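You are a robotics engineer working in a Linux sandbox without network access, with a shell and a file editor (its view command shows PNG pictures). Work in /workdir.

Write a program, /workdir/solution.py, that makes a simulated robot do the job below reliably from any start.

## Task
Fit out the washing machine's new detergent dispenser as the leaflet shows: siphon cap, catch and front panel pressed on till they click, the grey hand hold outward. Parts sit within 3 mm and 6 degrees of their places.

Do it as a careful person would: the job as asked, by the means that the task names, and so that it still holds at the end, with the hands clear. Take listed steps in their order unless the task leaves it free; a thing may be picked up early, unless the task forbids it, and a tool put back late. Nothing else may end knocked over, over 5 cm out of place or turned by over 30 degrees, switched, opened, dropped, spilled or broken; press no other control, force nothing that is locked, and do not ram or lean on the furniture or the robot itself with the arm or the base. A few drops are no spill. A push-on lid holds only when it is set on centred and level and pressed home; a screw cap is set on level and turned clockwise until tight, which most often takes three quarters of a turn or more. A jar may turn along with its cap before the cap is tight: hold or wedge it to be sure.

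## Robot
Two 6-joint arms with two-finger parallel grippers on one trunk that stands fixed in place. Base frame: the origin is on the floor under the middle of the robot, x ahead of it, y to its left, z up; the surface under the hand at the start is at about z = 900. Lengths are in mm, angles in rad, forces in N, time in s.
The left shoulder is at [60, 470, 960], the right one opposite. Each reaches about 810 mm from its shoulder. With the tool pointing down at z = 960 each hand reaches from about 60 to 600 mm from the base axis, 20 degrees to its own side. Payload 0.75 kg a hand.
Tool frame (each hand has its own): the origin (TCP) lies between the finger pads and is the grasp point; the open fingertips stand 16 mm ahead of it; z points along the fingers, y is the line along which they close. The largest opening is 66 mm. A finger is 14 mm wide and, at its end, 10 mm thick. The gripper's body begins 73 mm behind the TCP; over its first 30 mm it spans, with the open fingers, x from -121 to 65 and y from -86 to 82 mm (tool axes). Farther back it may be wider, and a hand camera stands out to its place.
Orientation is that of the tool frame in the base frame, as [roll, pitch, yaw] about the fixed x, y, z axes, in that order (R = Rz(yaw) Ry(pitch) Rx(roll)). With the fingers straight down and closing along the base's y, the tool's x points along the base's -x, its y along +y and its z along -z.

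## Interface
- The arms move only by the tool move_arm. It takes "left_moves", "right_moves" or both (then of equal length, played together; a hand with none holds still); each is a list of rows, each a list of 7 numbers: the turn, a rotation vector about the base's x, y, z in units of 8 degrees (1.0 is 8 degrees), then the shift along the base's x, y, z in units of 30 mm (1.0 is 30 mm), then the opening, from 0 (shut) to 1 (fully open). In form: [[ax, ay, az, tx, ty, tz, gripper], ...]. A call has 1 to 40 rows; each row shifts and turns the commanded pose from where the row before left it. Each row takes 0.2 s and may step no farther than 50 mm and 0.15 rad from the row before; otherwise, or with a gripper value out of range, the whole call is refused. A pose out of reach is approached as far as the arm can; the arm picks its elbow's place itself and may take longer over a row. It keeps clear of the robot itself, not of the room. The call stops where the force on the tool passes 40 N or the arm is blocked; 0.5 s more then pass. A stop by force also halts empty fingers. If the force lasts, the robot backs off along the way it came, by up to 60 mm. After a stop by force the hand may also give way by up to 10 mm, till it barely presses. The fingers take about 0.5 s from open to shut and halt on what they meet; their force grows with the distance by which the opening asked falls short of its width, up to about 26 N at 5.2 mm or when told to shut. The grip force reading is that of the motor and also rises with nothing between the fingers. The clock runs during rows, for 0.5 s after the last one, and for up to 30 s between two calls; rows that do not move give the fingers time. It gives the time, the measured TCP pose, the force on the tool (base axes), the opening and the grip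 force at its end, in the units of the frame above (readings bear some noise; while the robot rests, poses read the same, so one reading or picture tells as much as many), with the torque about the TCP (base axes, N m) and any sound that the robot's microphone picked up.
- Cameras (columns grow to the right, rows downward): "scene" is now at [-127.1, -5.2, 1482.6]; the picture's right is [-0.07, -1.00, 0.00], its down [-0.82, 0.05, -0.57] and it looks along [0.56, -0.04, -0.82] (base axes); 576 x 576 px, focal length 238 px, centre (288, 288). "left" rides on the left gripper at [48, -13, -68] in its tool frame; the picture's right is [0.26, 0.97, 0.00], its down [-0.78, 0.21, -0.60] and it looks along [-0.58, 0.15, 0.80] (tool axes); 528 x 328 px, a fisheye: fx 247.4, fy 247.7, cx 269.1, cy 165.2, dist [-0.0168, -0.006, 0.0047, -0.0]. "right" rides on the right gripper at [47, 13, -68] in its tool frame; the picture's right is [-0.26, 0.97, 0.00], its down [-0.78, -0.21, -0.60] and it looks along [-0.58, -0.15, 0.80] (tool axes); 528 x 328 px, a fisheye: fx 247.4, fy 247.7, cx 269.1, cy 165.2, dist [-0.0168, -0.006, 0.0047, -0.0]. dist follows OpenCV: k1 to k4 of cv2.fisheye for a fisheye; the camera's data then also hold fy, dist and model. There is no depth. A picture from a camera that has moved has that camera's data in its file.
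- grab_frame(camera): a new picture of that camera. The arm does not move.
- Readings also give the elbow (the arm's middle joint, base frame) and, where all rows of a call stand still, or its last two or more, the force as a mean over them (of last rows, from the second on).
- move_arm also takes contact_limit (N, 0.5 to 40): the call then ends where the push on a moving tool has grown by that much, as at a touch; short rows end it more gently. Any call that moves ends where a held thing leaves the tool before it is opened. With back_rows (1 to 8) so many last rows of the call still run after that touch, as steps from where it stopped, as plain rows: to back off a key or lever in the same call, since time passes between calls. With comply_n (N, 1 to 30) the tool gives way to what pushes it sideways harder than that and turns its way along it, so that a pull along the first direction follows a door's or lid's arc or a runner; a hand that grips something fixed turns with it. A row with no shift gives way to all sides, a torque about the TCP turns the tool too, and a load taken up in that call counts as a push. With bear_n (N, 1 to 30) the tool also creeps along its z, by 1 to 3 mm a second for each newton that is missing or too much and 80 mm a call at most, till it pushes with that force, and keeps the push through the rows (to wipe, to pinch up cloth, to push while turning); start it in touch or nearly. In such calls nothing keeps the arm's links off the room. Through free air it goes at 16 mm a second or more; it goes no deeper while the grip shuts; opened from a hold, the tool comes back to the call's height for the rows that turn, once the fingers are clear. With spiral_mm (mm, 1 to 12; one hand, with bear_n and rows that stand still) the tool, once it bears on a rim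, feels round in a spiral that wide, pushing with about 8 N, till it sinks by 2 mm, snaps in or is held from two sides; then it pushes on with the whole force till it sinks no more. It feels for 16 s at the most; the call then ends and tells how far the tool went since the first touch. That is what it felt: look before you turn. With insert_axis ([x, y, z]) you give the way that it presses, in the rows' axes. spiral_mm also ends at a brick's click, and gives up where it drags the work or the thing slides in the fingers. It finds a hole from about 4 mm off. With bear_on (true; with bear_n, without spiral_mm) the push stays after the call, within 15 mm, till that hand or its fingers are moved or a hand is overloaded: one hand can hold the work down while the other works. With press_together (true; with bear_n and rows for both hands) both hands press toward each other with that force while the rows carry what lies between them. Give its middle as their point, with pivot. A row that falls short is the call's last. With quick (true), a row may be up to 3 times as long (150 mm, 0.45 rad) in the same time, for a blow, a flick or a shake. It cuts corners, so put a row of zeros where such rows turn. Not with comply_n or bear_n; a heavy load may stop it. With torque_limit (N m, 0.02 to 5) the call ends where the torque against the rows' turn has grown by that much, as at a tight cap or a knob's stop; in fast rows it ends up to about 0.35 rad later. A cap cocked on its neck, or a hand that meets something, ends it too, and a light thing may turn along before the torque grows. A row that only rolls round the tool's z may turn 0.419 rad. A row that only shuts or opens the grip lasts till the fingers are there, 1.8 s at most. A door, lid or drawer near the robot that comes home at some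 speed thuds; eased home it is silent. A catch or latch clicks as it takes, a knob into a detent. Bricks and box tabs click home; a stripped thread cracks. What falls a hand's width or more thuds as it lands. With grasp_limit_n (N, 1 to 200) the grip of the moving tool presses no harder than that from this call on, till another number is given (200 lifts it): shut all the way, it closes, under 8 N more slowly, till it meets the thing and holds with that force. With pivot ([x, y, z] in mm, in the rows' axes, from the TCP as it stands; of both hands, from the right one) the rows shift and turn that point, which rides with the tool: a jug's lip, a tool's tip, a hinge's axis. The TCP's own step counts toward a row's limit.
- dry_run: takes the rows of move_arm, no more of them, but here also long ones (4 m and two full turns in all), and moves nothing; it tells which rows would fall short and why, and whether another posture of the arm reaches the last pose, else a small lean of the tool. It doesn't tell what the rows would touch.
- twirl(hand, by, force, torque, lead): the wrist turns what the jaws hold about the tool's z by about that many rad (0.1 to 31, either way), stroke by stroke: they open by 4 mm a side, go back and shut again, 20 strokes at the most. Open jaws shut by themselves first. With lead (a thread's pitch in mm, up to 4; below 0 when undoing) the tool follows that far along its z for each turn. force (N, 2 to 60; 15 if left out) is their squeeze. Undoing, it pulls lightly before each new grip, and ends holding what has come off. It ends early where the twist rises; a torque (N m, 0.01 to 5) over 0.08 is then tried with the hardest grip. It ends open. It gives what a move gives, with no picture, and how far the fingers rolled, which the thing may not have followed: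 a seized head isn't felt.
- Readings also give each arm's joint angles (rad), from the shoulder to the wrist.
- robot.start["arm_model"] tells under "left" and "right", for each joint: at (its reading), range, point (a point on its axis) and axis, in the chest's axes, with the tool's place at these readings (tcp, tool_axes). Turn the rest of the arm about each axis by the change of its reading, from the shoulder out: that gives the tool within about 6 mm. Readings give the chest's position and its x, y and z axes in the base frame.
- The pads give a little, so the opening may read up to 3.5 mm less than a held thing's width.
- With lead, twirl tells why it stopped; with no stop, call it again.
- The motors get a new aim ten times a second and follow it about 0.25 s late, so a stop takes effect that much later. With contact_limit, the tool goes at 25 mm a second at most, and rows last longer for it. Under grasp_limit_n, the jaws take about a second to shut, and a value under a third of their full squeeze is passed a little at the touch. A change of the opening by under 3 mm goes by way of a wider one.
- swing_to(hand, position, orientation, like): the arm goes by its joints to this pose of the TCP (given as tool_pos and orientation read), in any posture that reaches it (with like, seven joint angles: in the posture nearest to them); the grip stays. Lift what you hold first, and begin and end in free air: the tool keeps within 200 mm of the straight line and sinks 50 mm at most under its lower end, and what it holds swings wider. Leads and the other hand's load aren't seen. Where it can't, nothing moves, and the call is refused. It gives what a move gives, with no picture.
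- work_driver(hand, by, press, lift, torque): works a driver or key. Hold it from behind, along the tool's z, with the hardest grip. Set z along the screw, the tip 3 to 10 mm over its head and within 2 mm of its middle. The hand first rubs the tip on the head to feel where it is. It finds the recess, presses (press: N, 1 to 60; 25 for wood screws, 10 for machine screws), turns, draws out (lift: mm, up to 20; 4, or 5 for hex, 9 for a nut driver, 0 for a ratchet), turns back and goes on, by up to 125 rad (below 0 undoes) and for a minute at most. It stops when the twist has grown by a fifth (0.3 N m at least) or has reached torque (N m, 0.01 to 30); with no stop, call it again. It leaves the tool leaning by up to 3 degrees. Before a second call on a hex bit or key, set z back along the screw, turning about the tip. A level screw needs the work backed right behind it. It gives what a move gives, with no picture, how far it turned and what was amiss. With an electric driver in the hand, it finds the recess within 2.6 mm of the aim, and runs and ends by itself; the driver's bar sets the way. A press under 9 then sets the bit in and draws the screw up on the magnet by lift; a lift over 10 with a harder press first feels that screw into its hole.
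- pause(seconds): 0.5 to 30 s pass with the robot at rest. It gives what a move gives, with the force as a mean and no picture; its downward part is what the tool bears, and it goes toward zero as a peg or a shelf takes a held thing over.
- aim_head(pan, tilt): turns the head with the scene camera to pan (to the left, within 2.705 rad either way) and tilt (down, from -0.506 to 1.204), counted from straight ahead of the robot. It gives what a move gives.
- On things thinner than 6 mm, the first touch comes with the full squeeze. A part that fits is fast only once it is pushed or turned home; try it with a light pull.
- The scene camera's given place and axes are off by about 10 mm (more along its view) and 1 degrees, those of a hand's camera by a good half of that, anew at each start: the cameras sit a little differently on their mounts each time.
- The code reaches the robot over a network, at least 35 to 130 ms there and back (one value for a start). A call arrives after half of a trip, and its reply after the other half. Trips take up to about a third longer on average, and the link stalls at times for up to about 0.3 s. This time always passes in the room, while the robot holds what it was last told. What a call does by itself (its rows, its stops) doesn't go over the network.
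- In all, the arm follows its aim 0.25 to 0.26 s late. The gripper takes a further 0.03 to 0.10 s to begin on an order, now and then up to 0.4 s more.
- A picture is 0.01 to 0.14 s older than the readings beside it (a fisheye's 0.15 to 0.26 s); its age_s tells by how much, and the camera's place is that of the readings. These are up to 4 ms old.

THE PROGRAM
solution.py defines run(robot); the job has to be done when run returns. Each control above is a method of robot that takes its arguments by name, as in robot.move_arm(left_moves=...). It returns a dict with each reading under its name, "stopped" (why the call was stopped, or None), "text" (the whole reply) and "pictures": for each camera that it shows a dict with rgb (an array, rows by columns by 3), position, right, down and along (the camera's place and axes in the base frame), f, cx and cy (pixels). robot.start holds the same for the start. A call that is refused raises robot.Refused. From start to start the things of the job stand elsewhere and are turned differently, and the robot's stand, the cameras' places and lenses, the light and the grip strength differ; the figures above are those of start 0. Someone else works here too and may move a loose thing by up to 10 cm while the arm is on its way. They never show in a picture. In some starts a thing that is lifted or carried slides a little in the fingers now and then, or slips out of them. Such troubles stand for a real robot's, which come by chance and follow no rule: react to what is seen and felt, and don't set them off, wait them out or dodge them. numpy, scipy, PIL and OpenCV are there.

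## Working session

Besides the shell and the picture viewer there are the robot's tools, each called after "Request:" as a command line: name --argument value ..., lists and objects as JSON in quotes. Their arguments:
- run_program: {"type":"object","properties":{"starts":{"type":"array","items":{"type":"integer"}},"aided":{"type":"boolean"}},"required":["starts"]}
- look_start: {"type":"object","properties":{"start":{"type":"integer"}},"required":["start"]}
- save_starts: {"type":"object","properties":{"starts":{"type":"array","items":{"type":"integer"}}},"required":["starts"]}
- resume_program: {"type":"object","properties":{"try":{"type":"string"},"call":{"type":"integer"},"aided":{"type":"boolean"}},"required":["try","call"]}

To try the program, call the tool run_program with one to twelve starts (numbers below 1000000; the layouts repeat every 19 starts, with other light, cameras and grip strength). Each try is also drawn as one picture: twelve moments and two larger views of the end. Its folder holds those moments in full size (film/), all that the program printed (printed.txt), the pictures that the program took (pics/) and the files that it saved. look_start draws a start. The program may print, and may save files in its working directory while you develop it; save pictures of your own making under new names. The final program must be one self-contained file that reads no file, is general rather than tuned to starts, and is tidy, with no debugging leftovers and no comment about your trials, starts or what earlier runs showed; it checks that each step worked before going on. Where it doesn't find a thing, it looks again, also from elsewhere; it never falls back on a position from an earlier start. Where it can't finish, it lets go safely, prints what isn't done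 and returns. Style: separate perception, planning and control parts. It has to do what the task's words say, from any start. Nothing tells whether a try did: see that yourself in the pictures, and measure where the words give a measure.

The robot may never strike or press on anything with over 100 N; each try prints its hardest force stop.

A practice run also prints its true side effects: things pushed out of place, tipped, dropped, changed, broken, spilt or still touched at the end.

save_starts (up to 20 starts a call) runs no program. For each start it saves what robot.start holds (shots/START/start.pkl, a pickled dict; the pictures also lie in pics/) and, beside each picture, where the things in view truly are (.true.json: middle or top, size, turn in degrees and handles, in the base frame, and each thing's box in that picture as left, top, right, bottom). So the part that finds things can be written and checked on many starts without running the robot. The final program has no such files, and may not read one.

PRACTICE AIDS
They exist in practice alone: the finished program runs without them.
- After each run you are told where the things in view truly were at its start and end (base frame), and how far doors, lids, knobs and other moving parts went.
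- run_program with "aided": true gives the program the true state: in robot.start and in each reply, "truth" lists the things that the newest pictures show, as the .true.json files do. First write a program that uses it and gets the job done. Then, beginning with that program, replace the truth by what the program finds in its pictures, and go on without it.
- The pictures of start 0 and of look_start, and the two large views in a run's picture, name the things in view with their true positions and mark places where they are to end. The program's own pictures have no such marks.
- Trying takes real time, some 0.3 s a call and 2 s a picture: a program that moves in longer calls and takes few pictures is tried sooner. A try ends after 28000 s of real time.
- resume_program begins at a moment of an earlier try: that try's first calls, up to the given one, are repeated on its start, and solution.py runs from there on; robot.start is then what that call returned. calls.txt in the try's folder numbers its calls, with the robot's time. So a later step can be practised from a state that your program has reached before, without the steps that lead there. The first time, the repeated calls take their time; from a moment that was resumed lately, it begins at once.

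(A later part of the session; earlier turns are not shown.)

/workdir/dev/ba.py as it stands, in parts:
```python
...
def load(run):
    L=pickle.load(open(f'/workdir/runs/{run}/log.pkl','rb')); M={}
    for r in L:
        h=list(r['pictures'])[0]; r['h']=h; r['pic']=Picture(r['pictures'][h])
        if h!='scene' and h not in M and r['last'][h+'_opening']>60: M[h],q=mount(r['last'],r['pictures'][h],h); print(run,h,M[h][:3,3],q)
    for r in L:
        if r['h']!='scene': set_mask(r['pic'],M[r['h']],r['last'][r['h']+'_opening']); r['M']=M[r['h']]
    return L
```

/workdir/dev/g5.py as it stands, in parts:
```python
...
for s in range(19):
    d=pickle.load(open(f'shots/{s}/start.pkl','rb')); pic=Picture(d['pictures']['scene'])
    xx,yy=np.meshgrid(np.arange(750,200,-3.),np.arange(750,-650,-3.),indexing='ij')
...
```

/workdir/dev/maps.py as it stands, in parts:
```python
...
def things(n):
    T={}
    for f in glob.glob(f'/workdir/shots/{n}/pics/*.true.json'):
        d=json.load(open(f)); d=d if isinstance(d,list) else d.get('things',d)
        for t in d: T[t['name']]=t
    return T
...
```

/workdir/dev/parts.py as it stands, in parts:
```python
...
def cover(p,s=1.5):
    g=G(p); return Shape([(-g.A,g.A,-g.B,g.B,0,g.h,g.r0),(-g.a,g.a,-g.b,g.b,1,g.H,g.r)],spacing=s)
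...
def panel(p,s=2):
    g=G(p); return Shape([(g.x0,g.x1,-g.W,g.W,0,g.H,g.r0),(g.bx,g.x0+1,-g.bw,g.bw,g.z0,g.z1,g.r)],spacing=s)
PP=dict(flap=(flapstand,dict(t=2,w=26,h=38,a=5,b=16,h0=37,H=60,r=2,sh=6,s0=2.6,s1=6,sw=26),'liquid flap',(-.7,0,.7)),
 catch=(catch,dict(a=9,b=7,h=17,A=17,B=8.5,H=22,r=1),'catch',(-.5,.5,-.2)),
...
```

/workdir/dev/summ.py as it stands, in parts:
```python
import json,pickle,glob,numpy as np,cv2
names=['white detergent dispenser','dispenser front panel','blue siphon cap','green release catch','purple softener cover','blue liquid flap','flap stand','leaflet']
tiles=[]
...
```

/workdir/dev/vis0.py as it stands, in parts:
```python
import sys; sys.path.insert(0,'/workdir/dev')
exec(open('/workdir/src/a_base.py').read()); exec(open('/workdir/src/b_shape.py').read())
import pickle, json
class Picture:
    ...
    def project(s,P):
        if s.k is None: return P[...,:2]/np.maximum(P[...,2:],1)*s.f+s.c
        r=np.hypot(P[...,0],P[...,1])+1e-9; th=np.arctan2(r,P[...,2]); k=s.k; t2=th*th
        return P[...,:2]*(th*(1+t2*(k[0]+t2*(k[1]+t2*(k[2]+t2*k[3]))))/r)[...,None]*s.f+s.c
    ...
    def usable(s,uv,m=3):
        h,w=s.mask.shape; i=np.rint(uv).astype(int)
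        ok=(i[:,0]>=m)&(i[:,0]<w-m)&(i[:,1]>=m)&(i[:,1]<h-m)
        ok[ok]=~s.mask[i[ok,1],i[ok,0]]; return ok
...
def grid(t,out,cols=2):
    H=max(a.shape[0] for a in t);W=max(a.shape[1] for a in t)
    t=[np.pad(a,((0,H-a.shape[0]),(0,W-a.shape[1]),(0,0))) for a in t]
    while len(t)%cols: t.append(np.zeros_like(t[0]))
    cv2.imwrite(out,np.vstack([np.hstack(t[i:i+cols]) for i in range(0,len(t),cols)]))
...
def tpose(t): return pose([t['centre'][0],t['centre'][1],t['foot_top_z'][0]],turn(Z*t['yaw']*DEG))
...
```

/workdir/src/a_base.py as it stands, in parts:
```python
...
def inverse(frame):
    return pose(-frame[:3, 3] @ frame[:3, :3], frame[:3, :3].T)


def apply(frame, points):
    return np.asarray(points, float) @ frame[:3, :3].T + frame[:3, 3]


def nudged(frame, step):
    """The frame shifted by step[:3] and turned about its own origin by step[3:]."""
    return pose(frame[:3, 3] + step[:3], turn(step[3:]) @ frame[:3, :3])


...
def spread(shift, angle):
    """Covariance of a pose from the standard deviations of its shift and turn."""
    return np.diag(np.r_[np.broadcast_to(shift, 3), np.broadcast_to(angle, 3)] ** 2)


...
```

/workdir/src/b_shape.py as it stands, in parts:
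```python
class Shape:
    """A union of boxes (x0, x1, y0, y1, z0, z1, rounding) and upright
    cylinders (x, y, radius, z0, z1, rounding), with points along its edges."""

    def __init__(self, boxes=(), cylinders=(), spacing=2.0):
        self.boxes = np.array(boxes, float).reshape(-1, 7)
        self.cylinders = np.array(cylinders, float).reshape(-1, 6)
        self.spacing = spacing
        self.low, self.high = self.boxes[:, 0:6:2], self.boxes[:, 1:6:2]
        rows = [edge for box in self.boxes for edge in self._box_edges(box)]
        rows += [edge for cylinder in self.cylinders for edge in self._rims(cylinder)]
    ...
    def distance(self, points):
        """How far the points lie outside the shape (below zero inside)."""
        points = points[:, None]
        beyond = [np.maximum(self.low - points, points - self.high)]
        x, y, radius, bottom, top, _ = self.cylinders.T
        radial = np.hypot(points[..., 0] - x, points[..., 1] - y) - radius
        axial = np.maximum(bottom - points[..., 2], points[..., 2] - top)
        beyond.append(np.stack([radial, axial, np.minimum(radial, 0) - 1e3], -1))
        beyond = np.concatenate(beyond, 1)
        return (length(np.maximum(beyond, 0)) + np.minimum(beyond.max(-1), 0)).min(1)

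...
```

View /workdir/view/a.png

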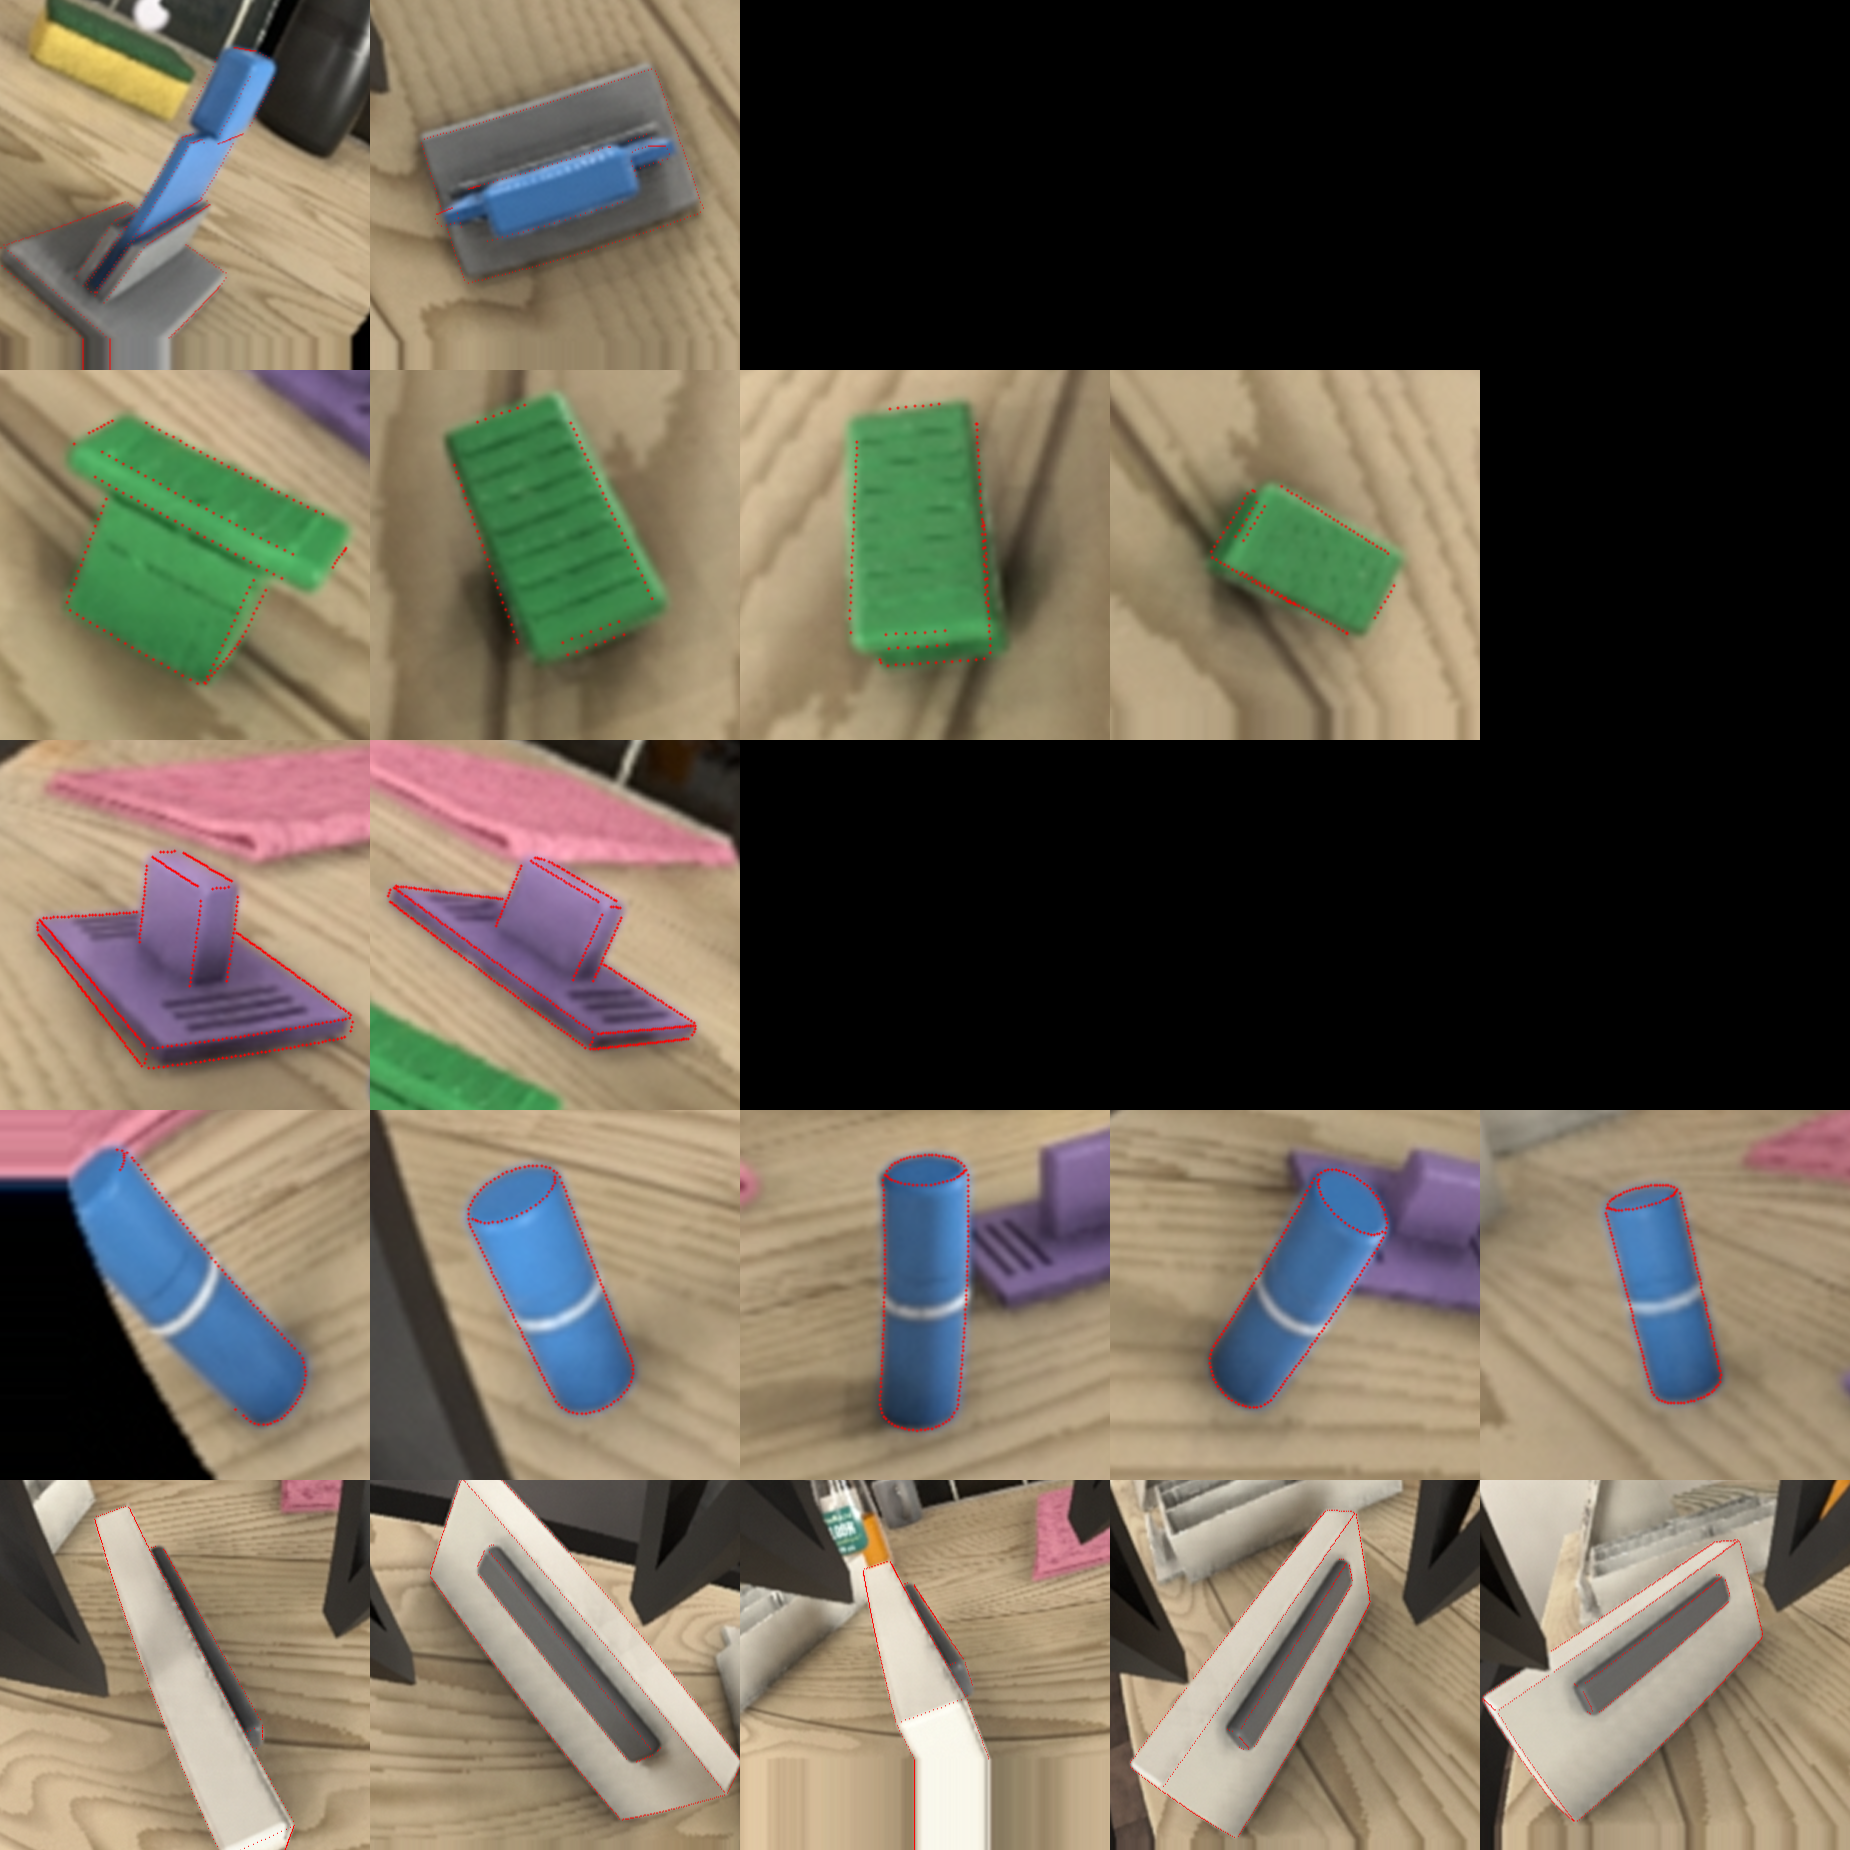

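```bash
cd /workdir; cat > dev/g14.py <<'E'
from parts import *
from maps import things
probe={'deterg':[(x,y,44) for x in(-60,-20,60) for y in(-40,13)],'panel':[(4,y,z) for y in(-70,-60,60,70) for z in(30,40)],'siphon':[(0,0,z) for z in(10,38,42)],'liquid flap':[(0,y,50) for y in(-8,0,8)],'catch':[(x,0,17) for x in(-5,0,5)],'cover':[(x,0,12) for x in(-8,0,8)],'flap stand':[(15,0,5),(-15,0,5)]}
R={k:[] for k in probe}; ims=[]
for s in range(19):
    d=pickle.load(open(f'shots/{s}/start.pkl','rb')); T=things(s)
    for c in('scene','left','right'):
        pic=Picture(d['pictures'][c]); l=np.log(pic.col+6); u=l[...,2]-l[...,0]; v=l[...,1]-(l[...,0]+l[...,2])/2; g=l.mean(2)
        P=np.array([(x,y,900) for x in range(380,620,10) for y in range(-700,300,10)],float); uv=pic.project(apply(inverse(pic.camera),P)); uv=np.rint(uv[pic.usable(uv)]).astype(int)
        if len(uv)<200: continue
        w=[np.median(a[uv[:,1],uv[:,0]]) for a in(u,v,g)]; sd=[np.subtract(*np.percentile(a[uv[:,1],uv[:,0]],[65,35]))/.77 for a in(u,v,g)]
        print(s,c,np.round(w,2),np.round(sd,3))
        for k,pp in probe.items():
            t=[t for n,t in T.items() if k in n]
            if not t: continue
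            q=pic.project(apply(inverse(pic.camera)@tpose(t[0]),pp))
            if not pic.usable(q,10).all(): continue
            i=np.rint(q.mean(0)).astype(int); win=np.s_[i[1]-9:i[1]+10,i[0]-9:i[0]+10]; f=np.stack([a[win]-b for a,b in zip((u,v,g),w)],-1).reshape(-1,3); f=f[f[:,2]>-1.1]
            if len(f)<20: continue
            sc={'deterg':f[:,2],'panel':f[:,2]+2*f[:,0]*(f[:,0]<.5),'siphon':f[:,0],'liquid flap':f[:,0],'catch':f[:,1],'cover':-f[:,1],'flap stand':-np.abs(f[:,0]-.35)-np.abs(f[:,1])}[k]
            R[k].append(np.r_[np.median(f[np.argsort(-sc)[:20]],0),c=='scene'])
        if c=='scene' and s in(0,7,9,13,15,17):
            im=np.stack([128+(u-w[0])*150,128+(v-w[1])*300,128+(g-w[2])*60],-1).clip(0,255).astype(np.uint8); ims.append(cv2.resize(im[60:420],None,fx=1.6,fy=1.6))
for k,a in R.items():
    a=np.array(a)
    for sc in(1,0): b=a[a[:,3]==sc]; print(k,sc,len(b),*(np.percentile(b[:,j],[10,50,90]) for j in range(3)))
grid(ims,'view/a.png',2)
E
time python3 dev/g14.py
```

```text
0 scene [-0.46  0.08  5.06] [0.07 0.02 0.13]
0 left [-0.18  0.05  5.15] [0.05 0.01 0.37]
0 right [-0.35  0.05  4.85] [0.31 0.04 0.54]
1 scene [-0.22  0.07  4.98] [0.05 0.02 0.12]
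1 left [-0.13  0.05  4.92] [0.3  0.04 0.2 ]
1 right [-0.28  0.05  5.13] [0.28 0.04 0.18]
2 scene [-0.38  0.05  4.66] [0.03 0.01 0.12]
2 left [-0.19  0.05  4.81] [0.27 0.03 0.18]
2 right [-0.36  0.06  4.76] [0.03 0.01 0.14]
3 scene [-0.29  0.07  4.79] [0.1  0.03 0.23]
3 left [-0.13  0.06  4.86] [0.28 0.04 0.35]
3 right [-0.4   0.06  5.06] [0.04 0.01 0.15]
4 scene [-0.39  0.04  4.76] [0.04 0.01 0.14]
4 left [-0.23  0.01  4.78] [0.3  0.04 0.17]
4 right [-0.37  0.03  4.75] [0.3  0.04 0.2 ]
5 scene [-0.41  0.05  4.95] [0.04 0.01 0.1 ]
5 left [-0.21  0.02  4.78] [0.26 0.04 0.47]
5 right [-0.33  0.04  4.8 ] [0.13 0.03 0.19]
6 scene [-0.33  0.04  5.08] [0.04 0.01 0.1 ]
6 left [-0.31  0.04  5.06] [0.19 0.03 0.23]
6 right [-0.32  0.04  4.93] [0.23 0.04 0.45]
7 scene [-0.29  0.04  4.77] [0.04 0.01 0.12]
7 left [-0.13  0.02  4.75] [0.09 0.01 0.22]
7 right [-0.38  0.02  4.8 ] [0.21 0.04 0.15]
8 scene [-0.41  0.07  4.71] [0.14 0.03 0.15]
8 left [-0.42  0.06  4.84] [0.18 0.03 0.18]
8 right [-0.39  0.07  4.83] [0.06 0.03 0.17]
9 scene [-0.25  0.03  5.2 ] [0.16 0.03 0.13]
9 left [-0.07  0.01  5.11] [0.12 0.02 0.26]
9 right [-0.17  0.02  5.21] [0.26 0.04 0.4 ]
10 scene [-0.34  0.05  4.77] [0.06 0.03 0.13]
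10 left [-0.29  0.05  4.88] [0.25 0.04 0.17]
10 right [-0.39  0.04  4.9 ] [0.06 0.01 0.12]
11 scene [-0.27  0.09  5.06] [0.05 0.01 0.14]
11 left [-0.32  0.04  5.15] [0.25 0.04 0.19]
11 right [-0.14  0.01  4.21] [0.37 0.04 1.24]
12 scene [-0.43  0.05  4.62] [0.05 0.03 0.12]
12 left [-0.23  0.04  4.79] [0.26 0.03 0.22]
12 right [-0.39  0.06  4.72] [0.27 0.03 0.15]
13 scene [-0.33  0.05  4.77] [0.03 0.01 0.11]
13 left [-0.29  0.04  4.99] [0.02 0.01 0.06]
13 right [-0.26  0.03  4.78] [0.33 0.05 1.03]
14 scene [-0.36  0.04  5.22] [0.05 0.02 0.11]
14 left [-0.16  0.01  5.28] [0.06 0.01 0.18]
14 right [-0.19  0.02  4.83] [0.3  0.04 0.93]
15 scene [-0.33  0.04  4.93] [0.15 0.03 0.13]
15 left [-0.06  0.02  5.  ] [0.03 0.01 0.4 ]
15 right [-0.31  0.04  4.77] [0.25 0.04 0.24]
16 scene [-0.3   0.06  4.89] [0.04 0.01 0.1 ]
16 left [-0.33  0.04  4.64] [0.27 0.04 0.23]
16 right [-0.29  0.05  4.82] [0.31 0.06 0.74]
17 scene [-0.3   0.04  4.91] [0.04 0.01 0.12]
17 left [-0.15  0.01  5.38] [0.04 0.01 0.1 ]
17 right [-0.29  0.04  4.9 ] [0.27 0.05 0.23]
18 scene [-0.36  0.05  4.8 ] [0.07 0.02 0.19]
18 left [-0.18  0.04  4.81] [0.24 0.02 0.35]
18 right [-0.25  0.06  4.55] [0.41 0.02 0.21]
deterg 1 13 [0.23 0.25 0.3 ] [-0.04 -0.03 -0.03] [0.16 0.37 0.51]
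deterg 0 15 [0.04 0.11 0.25] [-0.03 -0.01 -0.01] [-0.08  0.44  0.61]
panel 1 17 [0.22 0.24 0.29] [-0.04 -0.03 -0.03] [0.32 0.42 0.53]
panel 0 11 [0.15 0.23 0.25] [-0.03 -0.03 -0.01] [0.15 0.44 0.59]
siphon 1 18 [1.05 1.2  1.27] [-0.03  0.01  0.03] [-0.38 -0.28 -0.18]
siphon 0 23 [0.29 1.2  1.39] [-0.02  0.04  0.08] [-0.43 -0.26 -0.04]
liquid flap 1 18 [0.91 1.06 1.25] [-0.05 -0.02  0.01] [-0.46 -0.43 -0.31]
liquid flap 0 11 [0.14 1.07 1.29] [-0.04 -0.    0.05] [-0.63 -0.32 -0.05]
catch 1 19 [0.43 0.48 0.52] [0.52 0.58 0.62] [-0.62 -0.54 -0.47]
catch 0 22 [-0.01  0.49  0.58] [0.06 0.62 0.68] [-0.67 -0.48 -0.23]
cover 1 19 [0.51 0.53 0.56] [-0.36 -0.35 -0.34] [-0.51 -0.36 -0.27]
cover 0 19 [0.24 0.47 0.54] [-0.35 -0.32 -0.05] [-0.66 -0.39 -0.06]
flap stand 1 15 [0.33 0.34 0.34] [-0.05 -0.04 -0.04] [-0.54 -0.46 -0.37]
flap stand 0 13 [0.1  0.33 0.35] [-0.05 -0.03 -0.01] [-0.67 -0.43 -0.13]
real	0m3.529s
user	0m3.124s
sys	0m0.367s
```

View /workdir/view/a.png

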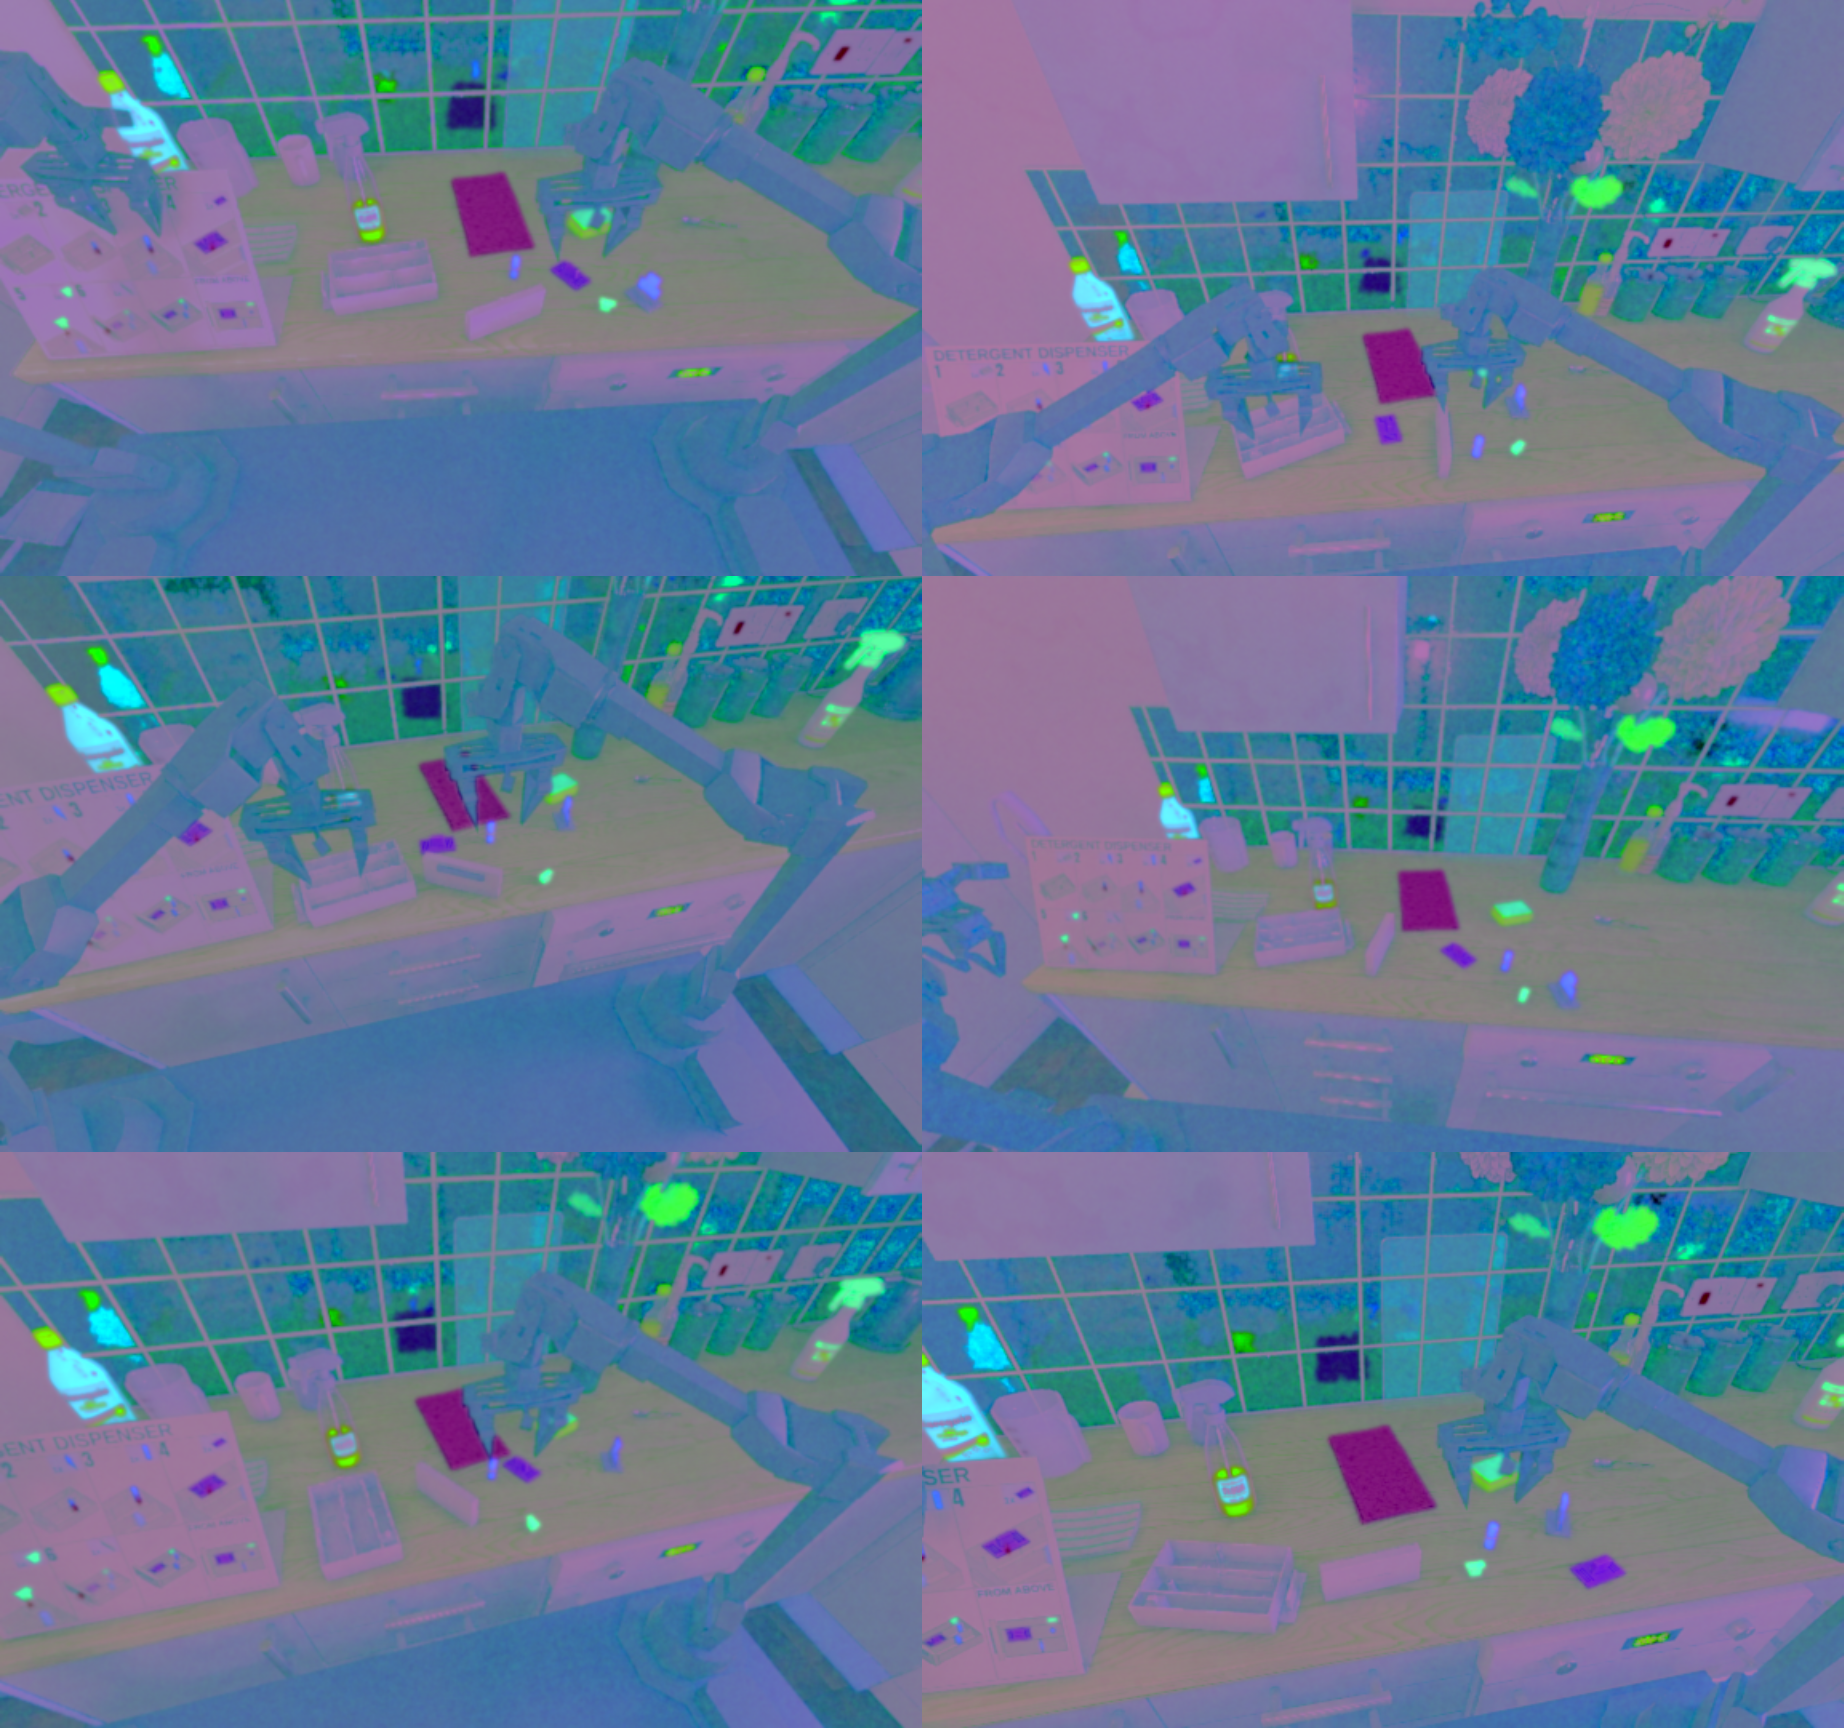

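```bash
cd /workdir; mkdir -p old; cp src/a_base.py src/b_shape.py old/; sed -i "s#/workdir/src/#/workdir/old/#g" dev/vis0.py; rm src/*.py
cat > src/a_geometry.py <<'E'
"""Fit out a detergent dispenser with its flap, siphon cap, cover, catch and front panel.

Lengths are in mm and angles in rad. A pose is a 4 x 4 matrix, in the base frame
unless its name says otherwise; a step is a shift and a rotation vector. The file
has four parts: geometry, perception, planning and control.
"""
import itertools
from dataclasses import dataclass, replace

import cv2
import numpy as np
from scipy.spatial import ConvexHull
from scipy.spatial.transform import Rotation

# =============================================================================
# Geometry: poses and shapes
# =============================================================================
X, Y, Z = np.eye(3)
DEG = np.pi / 180
COUNTER = 900.0


def turn(vector):
    return cv2.Rodrigues(np.asarray(vector, float))[0]


def pose(position=(0, 0, 0), rotation=np.eye(3)):
    position = np.asarray(position, float)
    result = np.zeros(np.broadcast_shapes(position.shape[:-1], rotation.shape[:-2]) + (4, 4))
    result[..., :3, :3], result[..., :3, 3], result[..., 3, 3] = rotation, position, 1
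    return result


def about(axis, angle):
    """Rotation matrices about a unit axis, for any array of angles."""
    angle = np.asarray(angle, float)[..., None, None]
    cross = np.cross(np.eye(3), axis)
    return np.eye(3) + np.sin(angle) * cross + (1 - np.cos(angle)) * (cross @ cross)


def on_counter(x, y, yaw):
    x, y, yaw = np.broadcast_arrays(x, y, yaw)
    return pose(np.stack([x, y, np.full(x.shape, COUNTER)], -1), about(Z, yaw))


def inverse(frame):
    back = np.swapaxes(frame[..., :3, :3], -1, -2)
    return pose(-(back @ frame[..., :3, 3:])[..., 0], back)


def apply(frame, points):
    """Points (a single one, or rows of them) carried by one frame or by many."""
    points = np.asarray(points, float)
    origin = frame[..., :3, 3] if points.ndim == 1 else frame[..., None, :3, 3]
    return points @ np.swapaxes(frame[..., :3, :3], -1, -2) + origin


def nudged(frame, step):
    """The frame shifted by step[:3] and turned about its own origin by step[3:]."""
    return pose(frame[:3, 3] + step[:3], turn(step[3:]) @ frame[:3, :3])


def step_between(start, end):
    rotation = Rotation.from_matrix(end[:3, :3] @ start[:3, :3].T)
    return np.r_[end[:3, 3] - start[:3, 3], rotation.as_rotvec()]


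def between(start, end, count):
    """So many poses on the straight way from start to end, both included."""
    step = step_between(start, end)
    return np.array([nudged(start, step * share) for share in np.linspace(0, 1, count)])


def shifted(frame, shift):
    return pose(frame[..., :3, 3] + shift, frame[..., :3, :3])


def yaw_of(frame):
    return np.arctan2(frame[..., 1, 0], frame[..., 0, 0])


def wrapped(angle):
    return (angle + np.pi) % (2 * np.pi) - np.pi


def length(vectors):
    return np.sqrt((vectors * vectors).sum(-1))


def unit(vectors):
    return vectors / (length(vectors)[..., None] + 1e-12)


def spread(shift, angle):
    """Covariance of a pose from the standard deviations of its shift and turn."""
    return np.diag(np.r_[np.broadcast_to(shift, 3), np.broadcast_to(angle, 3)] ** 2)


def turned_spread(covariance, frame):
    both = np.kron(np.eye(2), frame[:3, :3])
    return both @ covariance @ both.T


@dataclass
class Edges:
    """Points on the outlines of a shape, as one eye sees them."""
    point: np.ndarray
    tangent: np.ndarray
    inward: np.ndarray
    outermost: np.ndarray  # nothing of the shape lies behind it
    of_top: np.ndarray  # it bounds a face that looks up

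    def __len__(self):
        return len(self.point)

    def __getitem__(self, chosen):
        return Edges(*(column[chosen] for column in vars(self).values()))


class Shape:
    """A union of boxes (x0, x1, y0, y1, z0, z1, rounding) and upright
    cylinders (x, y, radius, z0, z1, rounding)."""

    def __init__(self, boxes=(), cylinders=(), spacing=1.5):
        self.boxes = np.array(boxes, float).reshape(-1, 7)
        self.cylinders = np.array(cylinders, float).reshape(-1, 6)
        self.spacing = spacing
        self.low, self.high = self.boxes[:, 0:6:2], self.boxes[:, 1:6:2]
        rows = [edge for box in self.boxes for edge in self._box_edges(box)]
        rows += [edge for cylinder in self.cylinders for edge in self._rims(cylinder)]
        point, tangent, first, second, rounding = (np.concatenate(a) for a in zip(*rows))
        keep = np.all([self.distance(point + 0.3 * (a * first + b * second)) > 0
                       for a, b in ((1, -1), (-1, 1), (1, 1))], axis=0)
        self.point, self.tangent, self.first, self.second, self.rounding = (
            a[keep] for a in (point, tangent, first, second, rounding))
        self.bounds = np.array([self.point.min(0), self.point.max(0)])
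        self.middle = self.bounds.mean(0)
        self.radius = length(self.bounds[1] - self.middle)
        self.corners = np.array(list(itertools.product(*self.bounds.T)))

    def _stations(self, start, end):
        count = max(1, round((end - start) / self.spacing))
        return start + (np.arange(count) + 0.5) * (end - start) / count

    def _box_edges(self, box):
        limits, rounding = box[:6].reshape(3, 2), box[6]
        for along, (a, b) in enumerate(((1, 2), (2, 0), (0, 1))):
            stations = self._stations(limits[along, 0] + rounding, limits[along, 1] - rounding)
            for i, j in itertools.product((0, 1), repeat=2):
                point = np.zeros((len(stations), 3))
                point[:, along], point[:, a], point[:, b] = stations, limits[a, i], limits[b, j]
                axes = np.eye(3)[[along, a, b]] * [[1], [2 * i - 1], [2 * j - 1]]
                yield (point, *(np.tile(axis, (len(point), 1)) for axis in axes),
                       np.full(len(point), rounding))

    def _rims(self, cylinder):
        x, y, radius, bottom, top, rounding = cylinder
        angle = self._stations(0, 2 * np.pi * radius) / radius
        outward = np.c_[np.cos(angle), np.sin(angle), 0 * angle]
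        for height, side in ((bottom, -1), (top, 1)):
            yield (outward * radius + (x, y, height), np.cross(Z, outward), outward,
                   np.tile(side * Z, (len(angle), 1)), np.full(len(angle), rounding))

    def samples(self, count, inset=0.0):
        """So many points on the edges, far apart, drawn into the shape by inset."""
        chosen, gap = [], length(self.point - self.middle)
        for _ in range(count):
            chosen.append(gap.argmax())
            distance = length(self.point - self.point[chosen[-1]])
            gap = np.minimum(gap, distance) if len(chosen) > 1 else distance
        return (self.point - inset * (self.first + self.second))[chosen]

    def distance(self, points):
        """How far the points lie outside the shape (below zero inside)."""
        points = points[:, None]
        x, y, radius, bottom, top, _ = self.cylinders.T
        radial = np.hypot(points[..., 0] - x, points[..., 1] - y) - radius
        axial = np.maximum(bottom - points[..., 2], points[..., 2] - top)
        beyond = np.concatenate([np.maximum(self.low - points, points - self.high),
                                 np.stack([radial, axial, np.full_like(axial, -1e3)], -1)], 1)
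        return (length(np.maximum(beyond, 0)) + np.minimum(beyond.max(-1), 0)).min(1)

    def crosses(self, starts, ends, margin=0.0):
        """Which of the straight lines from starts to ends pass through the shape."""
        ray = ends - starts
        ray[np.abs(ray) < 1e-9] = 1e-9
        a = (self.low - margin - starts[:, None]) / ray[:, None]
        b = (self.high + margin - starts[:, None]) / ray[:, None]
        enter, leave = np.minimum(a, b).max(-1), np.maximum(a, b).min(-1)
        crossed = (np.maximum(enter, 0) < np.minimum(leave, 1)).any(1)
        for x, y, radius, bottom, top, _ in self.cylinders:
            offset, flat = starts[:, :2] - (x, y), ray[:, :2]
            caps = (np.array([bottom - margin, top + margin]) - starts[:, 2:]) / ray[:, 2:]
            first, last = np.maximum(caps.min(1), 0), np.minimum(caps.max(1), 1)
            nearest = np.clip(-(offset * flat).sum(1) / (flat * flat).sum(1), first, last)
            crossed |= (first < last) & (length(offset + nearest[:, None] * flat) < radius + margin)
        return crossed

    def _outlines(self, eye):
        """All outlines for an eye, hidden ones too, and beside each a point just outside."""
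        sight = unit(eye - self.point)
        faces_1, faces_2 = (sight * self.first).sum(1) > 0, (sight * self.second).sum(1) > 0
        corner = self.first + self.second
        across = unit(np.cross(self.tangent, sight))
        across *= np.sign((across * corner).sum(1))[:, None]
        of_top = np.where(faces_1, self.first[:, 2], self.second[:, 2]) > 0.5
        columns = (self.point + self.rounding[:, None] * (across - corner), self.tangent, -across,
                   of_top, self.point + 0.2 * across)
        rows = [[column[faces_1 != faces_2] for column in columns]]
        for x, y, radius, bottom, top, rounding in self.cylinders:
            height = self._stations(bottom + rounding, top - rounding)[:, None]
            bearing = np.arctan2(eye[1] - y, eye[0] - x)
            opening = np.arccos(min(1, radius / np.hypot(eye[0] - x, eye[1] - y)))
            for angle in (bearing - opening, bearing + opening):
                outward = np.array([np.cos(angle), np.sin(angle), 0]) + 0 * height
                side = outward * radius + (x, y, 0) + height * Z
                rows.append((side, Z + 0 * side, -outward, np.zeros(len(side), bool),
                             side + 0.2 * outward))
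        return [np.concatenate(column) for column in zip(*rows)]

    def edges_from(self, eye):
        point, tangent, inward, of_top, beside = self._outlines(eye)
        behind = beside + unit(beside - eye) * 2 * self.radius
        edges = Edges(point, tangent, inward, ~self.crosses(beside, behind), of_top)
        return edges[~self.crosses(beside, eye + 0 * beside)]


class Hull:
    """The convex hull of some points."""

    def __init__(self, points):
        self.planes = np.unique(ConvexHull(points).equations.round(5), axis=0)

    def crosses(self, starts, ends, margin=0.0):
        normal, offset = self.planes[:, :3].T, self.planes[:, 3]
        outside, rate = starts @ normal + offset - margin, (ends - starts) @ normal
        reach = -outside / np.where(np.abs(rate) < 1e-9, 1e-9, rate)
        enter = np.where(rate < 0, reach, 0).max(1)
        return np.maximum(enter, 0) < np.minimum(np.where(rate >= 0, reach, 1).min(1), 1)


E
cat > src/b_robot.py <<'E'
# =============================================================================
# Geometry: the robot
# =============================================================================
HANDS = ("left", "right")
OTHER = {"left": "right", "right": "left"}
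SHOULDER = {"left": np.array([60.0, 470.0, 960.0]), "right": np.array([60.0, -470.0, 960.0])}
UPPER_ARM, FOREARM, HAND_LENGTH = np.array([60.0, 0.0, 300.0]), 300.0, 200.0
JOINT_LOW = np.array([-1.6, -1.2, 0.50, -1.5, 0.30, -2.85])
JOINT_HIGH = np.array([1.6, 1.15, 2.85, 1.5, 2.10, 2.85])
FULLY_OPEN = 66.0
DOWN = np.diag([-1.0, 1.0, -1.0])
TIP_X = 2.7  # the middle of the fingertips, along the tool's x
PAD = np.array([2.0, 0.0, 9.0])  # where the fingers hold, in the tool frame


def chain(hand, joints):
    """Tool pose, elbow and wrist for one set of joint angles or for many."""
    q = np.moveaxis(np.asarray(joints, float), -1, 0)
    swing = about(Z, q[0])
    elbow = SHOULDER[hand] + swing @ about(Y, q[1]) @ UPPER_ARM
    forearm = swing @ about(Y, q[1] + q[2])
    wrist = elbow + forearm[..., 2] * FOREARM
    rotation = forearm @ about(Z, q[3]) @ about(Y, q[4]) @ about(Z, q[5])
    return pose(wrist + rotation[..., 2] * HAND_LENGTH, rotation), elbow, wrist


def tool_at(hand, joints):
    return chain(hand, joints)[0]


def joints_for(hand, tool):
    """Elbow-up joint angles; for a pose out of reach the arm comes out straight."""
    wrist = tool[..., :3, 3] - tool[..., :3, 2] * HAND_LENGTH - SHOULDER[hand]
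    upper, kink = length(UPPER_ARM), np.arctan2(UPPER_ARM[0], UPPER_ARM[2])
    cosine = (length(wrist) ** 2 - upper ** 2 - FOREARM ** 2) / (2 * upper * FOREARM)
    bend = np.arccos(np.clip(cosine, -1, 1))
    swing = np.arctan2(wrist[..., 1], wrist[..., 0])
    pitch = (np.arctan2(length(wrist[..., :2]), wrist[..., 2])
             - np.arctan2(FOREARM * np.sin(bend), upper + FOREARM * np.cos(bend)))
    rest = about(Y, -pitch - bend) @ about(Z, -swing) @ tool[..., :3, :3]
    return np.stack([swing, pitch - kink, bend + kink,
                     np.arctan2(rest[..., 1, 2], rest[..., 0, 2]),
                     np.arccos(np.clip(rest[..., 2, 2], -1, 1)),
                     np.arctan2(rest[..., 2, 1], -rest[..., 2, 0])], -1)


def room_in(joints):
    """How far the joint nearest to the end of its working range is from it."""
    return np.minimum(joints - JOINT_LOW, JOINT_HIGH - joints).min(-1)


def jacobian(hand, joints):
    tools = tool_at(hand, joints + 1e-5 * np.eye(7, 6, -1))
    return np.array([step_between(tools[0], tool) for tool in tools[1:]]).T / 1e-5


def _finger_hulls():
    """One finger, with y counted outward from its pad."""
    wedge = [(x, y, 16) for x in (-4.85, 4.85) for y in (0, 2.3)]
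    wedge += [(17, 5.4, -40), (16.3, 25, -39), (-26, 5.9, -45), (-26, 22, -45)]
    root = [(x, y, z) for x, z in ((17, -39), (-26, -44), (-33, -66), (17, -76), (-33, -76))
            for y in (0.097 * (16 - z), 27)]
    knuckle = [(14.5 + 10.5 * np.cos(a), y, 10.5 * np.sin(a) - 52)
               for a in np.arange(12) * np.pi / 6 for y in (6, 26.5)]
    return [Hull(np.array(points) + TIP_X * X) for points in (wedge, root, knuckle)]


FINGER = _finger_hulls()
HAND_BODY = Shape([(-45, 32, -88, 88, -108, -75, 0), (-123, -30, -30, 30, -130, -90, 0)],
                  [(0, 0, 42, -240, -100, 0)], spacing=20)


def hand_hides(points, eye, opening, margin, body=True):
    """Which points a hand hides from an eye, all in its tool frame."""
    eye = eye + 0 * points
    hidden = HAND_BODY.crosses(points, eye, margin) if body else np.zeros(len(points), bool)
    for side, hull in itertools.product((-1, 1), FINGER):
        ends = [a * (1, side, 1) - opening / 2 * Y for a in (points, eye)]
        hidden |= hull.crosses(*ends, margin)
    return hidden


def finger_edges(opening):
    """The outlines of both fingers that their own camera sees."""
    rows = []
    for side in (-1, 1):
        corners = np.array([(4.85, 0, 16), (-4.85, 0, 16), (-26.06, 5.75, -45),
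                            (4.85, 2.3, 16), (13.3, 19.09, -24.5)])
        corners = (corners + (TIP_X, opening / 2, 0)) * (1, side, 1)
        for a, b, inward, count in ((0, 1, -Z, 10), (3, 4, -side * Y, 40), (1, 2, X, 40)):
            share = (np.arange(count)[:, None] + 0.5) / count
            along = corners[b] - corners[a]
            rows.append((corners[a] + share * along, unit(along) + 0 * share, inward + 0 * share,
                         np.ones(count, bool), np.zeros(count, bool)))
    return Edges(*(np.concatenate(column) for column in zip(*rows)))


def hand_balls(opening):
    """Balls (x, y, z, radius) that fill a hand, in its tool frame."""
    balls = []
    for z, radius in ((14, 2), (9, 3), (3, 4), (-5, 5), (-14, 7), (-26, 9), (-40, 12), (-58, 14)):
        front, back = 4.85 + 0.22 * (16 - z), -4.85 - 0.35 * (16 - z)
        y = opening / 2 + 2.3 + 0.41 * (16 - max(z, -42)) - radius * 0.9
        balls += [(x + TIP_X, side * y, z, radius) for side in (-1, 1)
                  for x in np.linspace(back + radius, front - radius, 3)]
    balls += [(x, y, -92, 22) for x in (-24, 12) for y in np.linspace(-68, 68, 5)]
    balls += [(46, 0, -90, 22), (-62, 0, -108, 28), (-98, 0, -108, 28)]
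    balls += [(0, 0, z, 44) for z in (-135, -170, -205)]
    return np.array(balls, float)


def arm_balls(hand, joints, opening):
    """Middles (for each set of joint angles) and radii of balls that fill an arm."""
    tool, elbow, wrist = chain(hand, joints)
    balls = hand_balls(opening)
    links = [a + (b - a) * share for a, b in ((SHOULDER[hand], elbow), (elbow, wrist))
             for share in (0.3, 0.45, 0.6, 0.8, 1.0)]
    middles = np.concatenate([apply(tool, balls[:, :3]), np.stack(links, -2)], -2)
    return middles, np.r_[balls[:, 3], np.full(len(links), 42.0)]


E
cat > src/c_things.py <<'E'
# =============================================================================
# Geometry: the things of the job
# =============================================================================
@dataclass(frozen=True)
class Hold:
    """A place for the finger pads on a thing, in the thing's frame."""
    point: tuple
    closing: float  # the way the fingers close, in degrees from the thing's x
    width: float


@dataclass(frozen=True, eq=False)
class Kind:
    """What is known of a thing beforehand. Its frame stands on the middle of its foot."""
    name: str
    colour: str
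    shape: Shape
    holds: tuple = ()
    turns: tuple = (0, 180)  # turns about its z, in degrees, that leave it the same
    seat: tuple = None  # its place in the dispenser's frame
    entry: float = 0.0  # how far over its seat it first meets the dispenser
    clicks: bool = False
    rest: float = 0.0  # how far over the counter it waits

    def __repr__(self):
        return self.name


def _dispenser_shape():
    boxes = [(-92, 118, -70, 70, 0, 3, 0), (-118, -91, -50, 50, 0, 5, 0)]
    boxes += [(x, x + 3, -70, 70, 0, 45, 0) for x in (-92, 115)]
    boxes += [(-92, 118, y, y + 3, 0, 45, 0) for y in (-70, -14, 37, 67)]
    # Guide ribs for the flap, end ribs and ledges for the cover.
    boxes += [(x, x + 2.6, y, y + 6.5, 1, 44, 0) for x in (28.1, 35.3) for y in (-68, -19.5)]
    boxes += [(x, x + 2.5, y, y + 5, 1, 44, 0) for x in (-76.5, 8) for y in (-12, 33)]
    boxes += [(-73, 7, y, y + 4.8, 1, 31, 0) for y in (-12, 33.2)]
    # Block and post for the catch, tongue for the panel.
    boxes += [(76.5, 117, 39, 69, 1, 39, 0), (82, 94, 49.5, 57.5, 37, 49.5, 0),
              (83.5, 92.5, 51, 56, 39, 51, 0), (-110, -104, -30, 30, 1, 26, 1.2)]
    pipe = [(81, 13.2, 5, 1, 38.5, 0), (81, 13.2, 3.5, 1, 40, 0), (81, 13.2, 9.5, 1, 8.7, 0)]
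    return Shape(boxes, pipe, spacing=2.5)


DISPENSER = Kind(
    "dispenser", "white", _dispenser_shape(), turns=(0,),
    holds=tuple(Hold((x, y, 38), 90, 3) for x in (-55, -15, 60, 98) for y in (-68.5, -12.5))
    + tuple(Hold((x, 68.5, 38), 90, 3) for x in (-55, -5, 45))
    + tuple(Hold((x, -40, 38), 0, 3) for x in (-90.5, 116.5)))
FLAP = Kind(
    "flap", "blue", Shape([(-1.5, 1.5, -26, 26, 0, 40, 0.3), (-5, 5, -17, 17, 39, 60, 2)]),
    holds=(Hold((0, 0, 50), 0, 10),), seat=(33, -40.5, 3), entry=42, rest=6)
CAP = Kind(
    "siphon cap", "blue", Shape(cylinders=[(0, 0, 9, 0, 52, 1.5)]),
    holds=tuple(Hold((0, 0, 41), closing, 18) for closing in range(0, 180, 30)),
    turns=tuple(range(0, 360, 30)), seat=(81, 13.2, 8.7), entry=31.3, clicks=True)
COVER = Kind(
    "cover", "purple", Shape([(-40, 40, -23, 23, 0, 4, 0.7), (-15, 15, -5, 5, 1, 28, 2)]),
    holds=(Hold((0, 0, 17), 90, 10),), seat=(-33, 13, 31), entry=14)
CATCH = Kind(
    "catch", "green", Shape([(-9.5, 9.5, -7.5, 7.5, 0, 19, 0.3), (-17, 17, -8.5, 8.5, 18, 22, 1.2)]),
    holds=(Hold((0, 0, 17), 90, 17),), seat=(88, 53.5, 39), entry=12, clicks=True)
PANEL = Kind(
    "front panel", "white", Shape([(-9, 9, -80, 80, 0, 68, 0.7), (-17, -8, -50, 50, 44, 60, 2.5)],
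                                  spacing=2.5),
    holds=(Hold((-4, 0, 53), 0, 26),), turns=(0,), seat=(-107, 0, 5), entry=21, clicks=True)
STAND = Kind(
    "flap stand", "white", Shape([(-22, 22, -35, 35, 0, 6, 0.5), (2, 5, -26, 26, 1, 22, 0.3),
                                  (-5, -2, -26, 26, 1, 22, 0.3)]))
PARTS = (FLAP, CAP, COVER, CATCH, PANEL)  # in the leaflet's order
KINDS = (DISPENSER, PANEL, COVER, CATCH, FLAP, CAP, STAND)  # the plainest to see first


E
```

```text
(no output)
```

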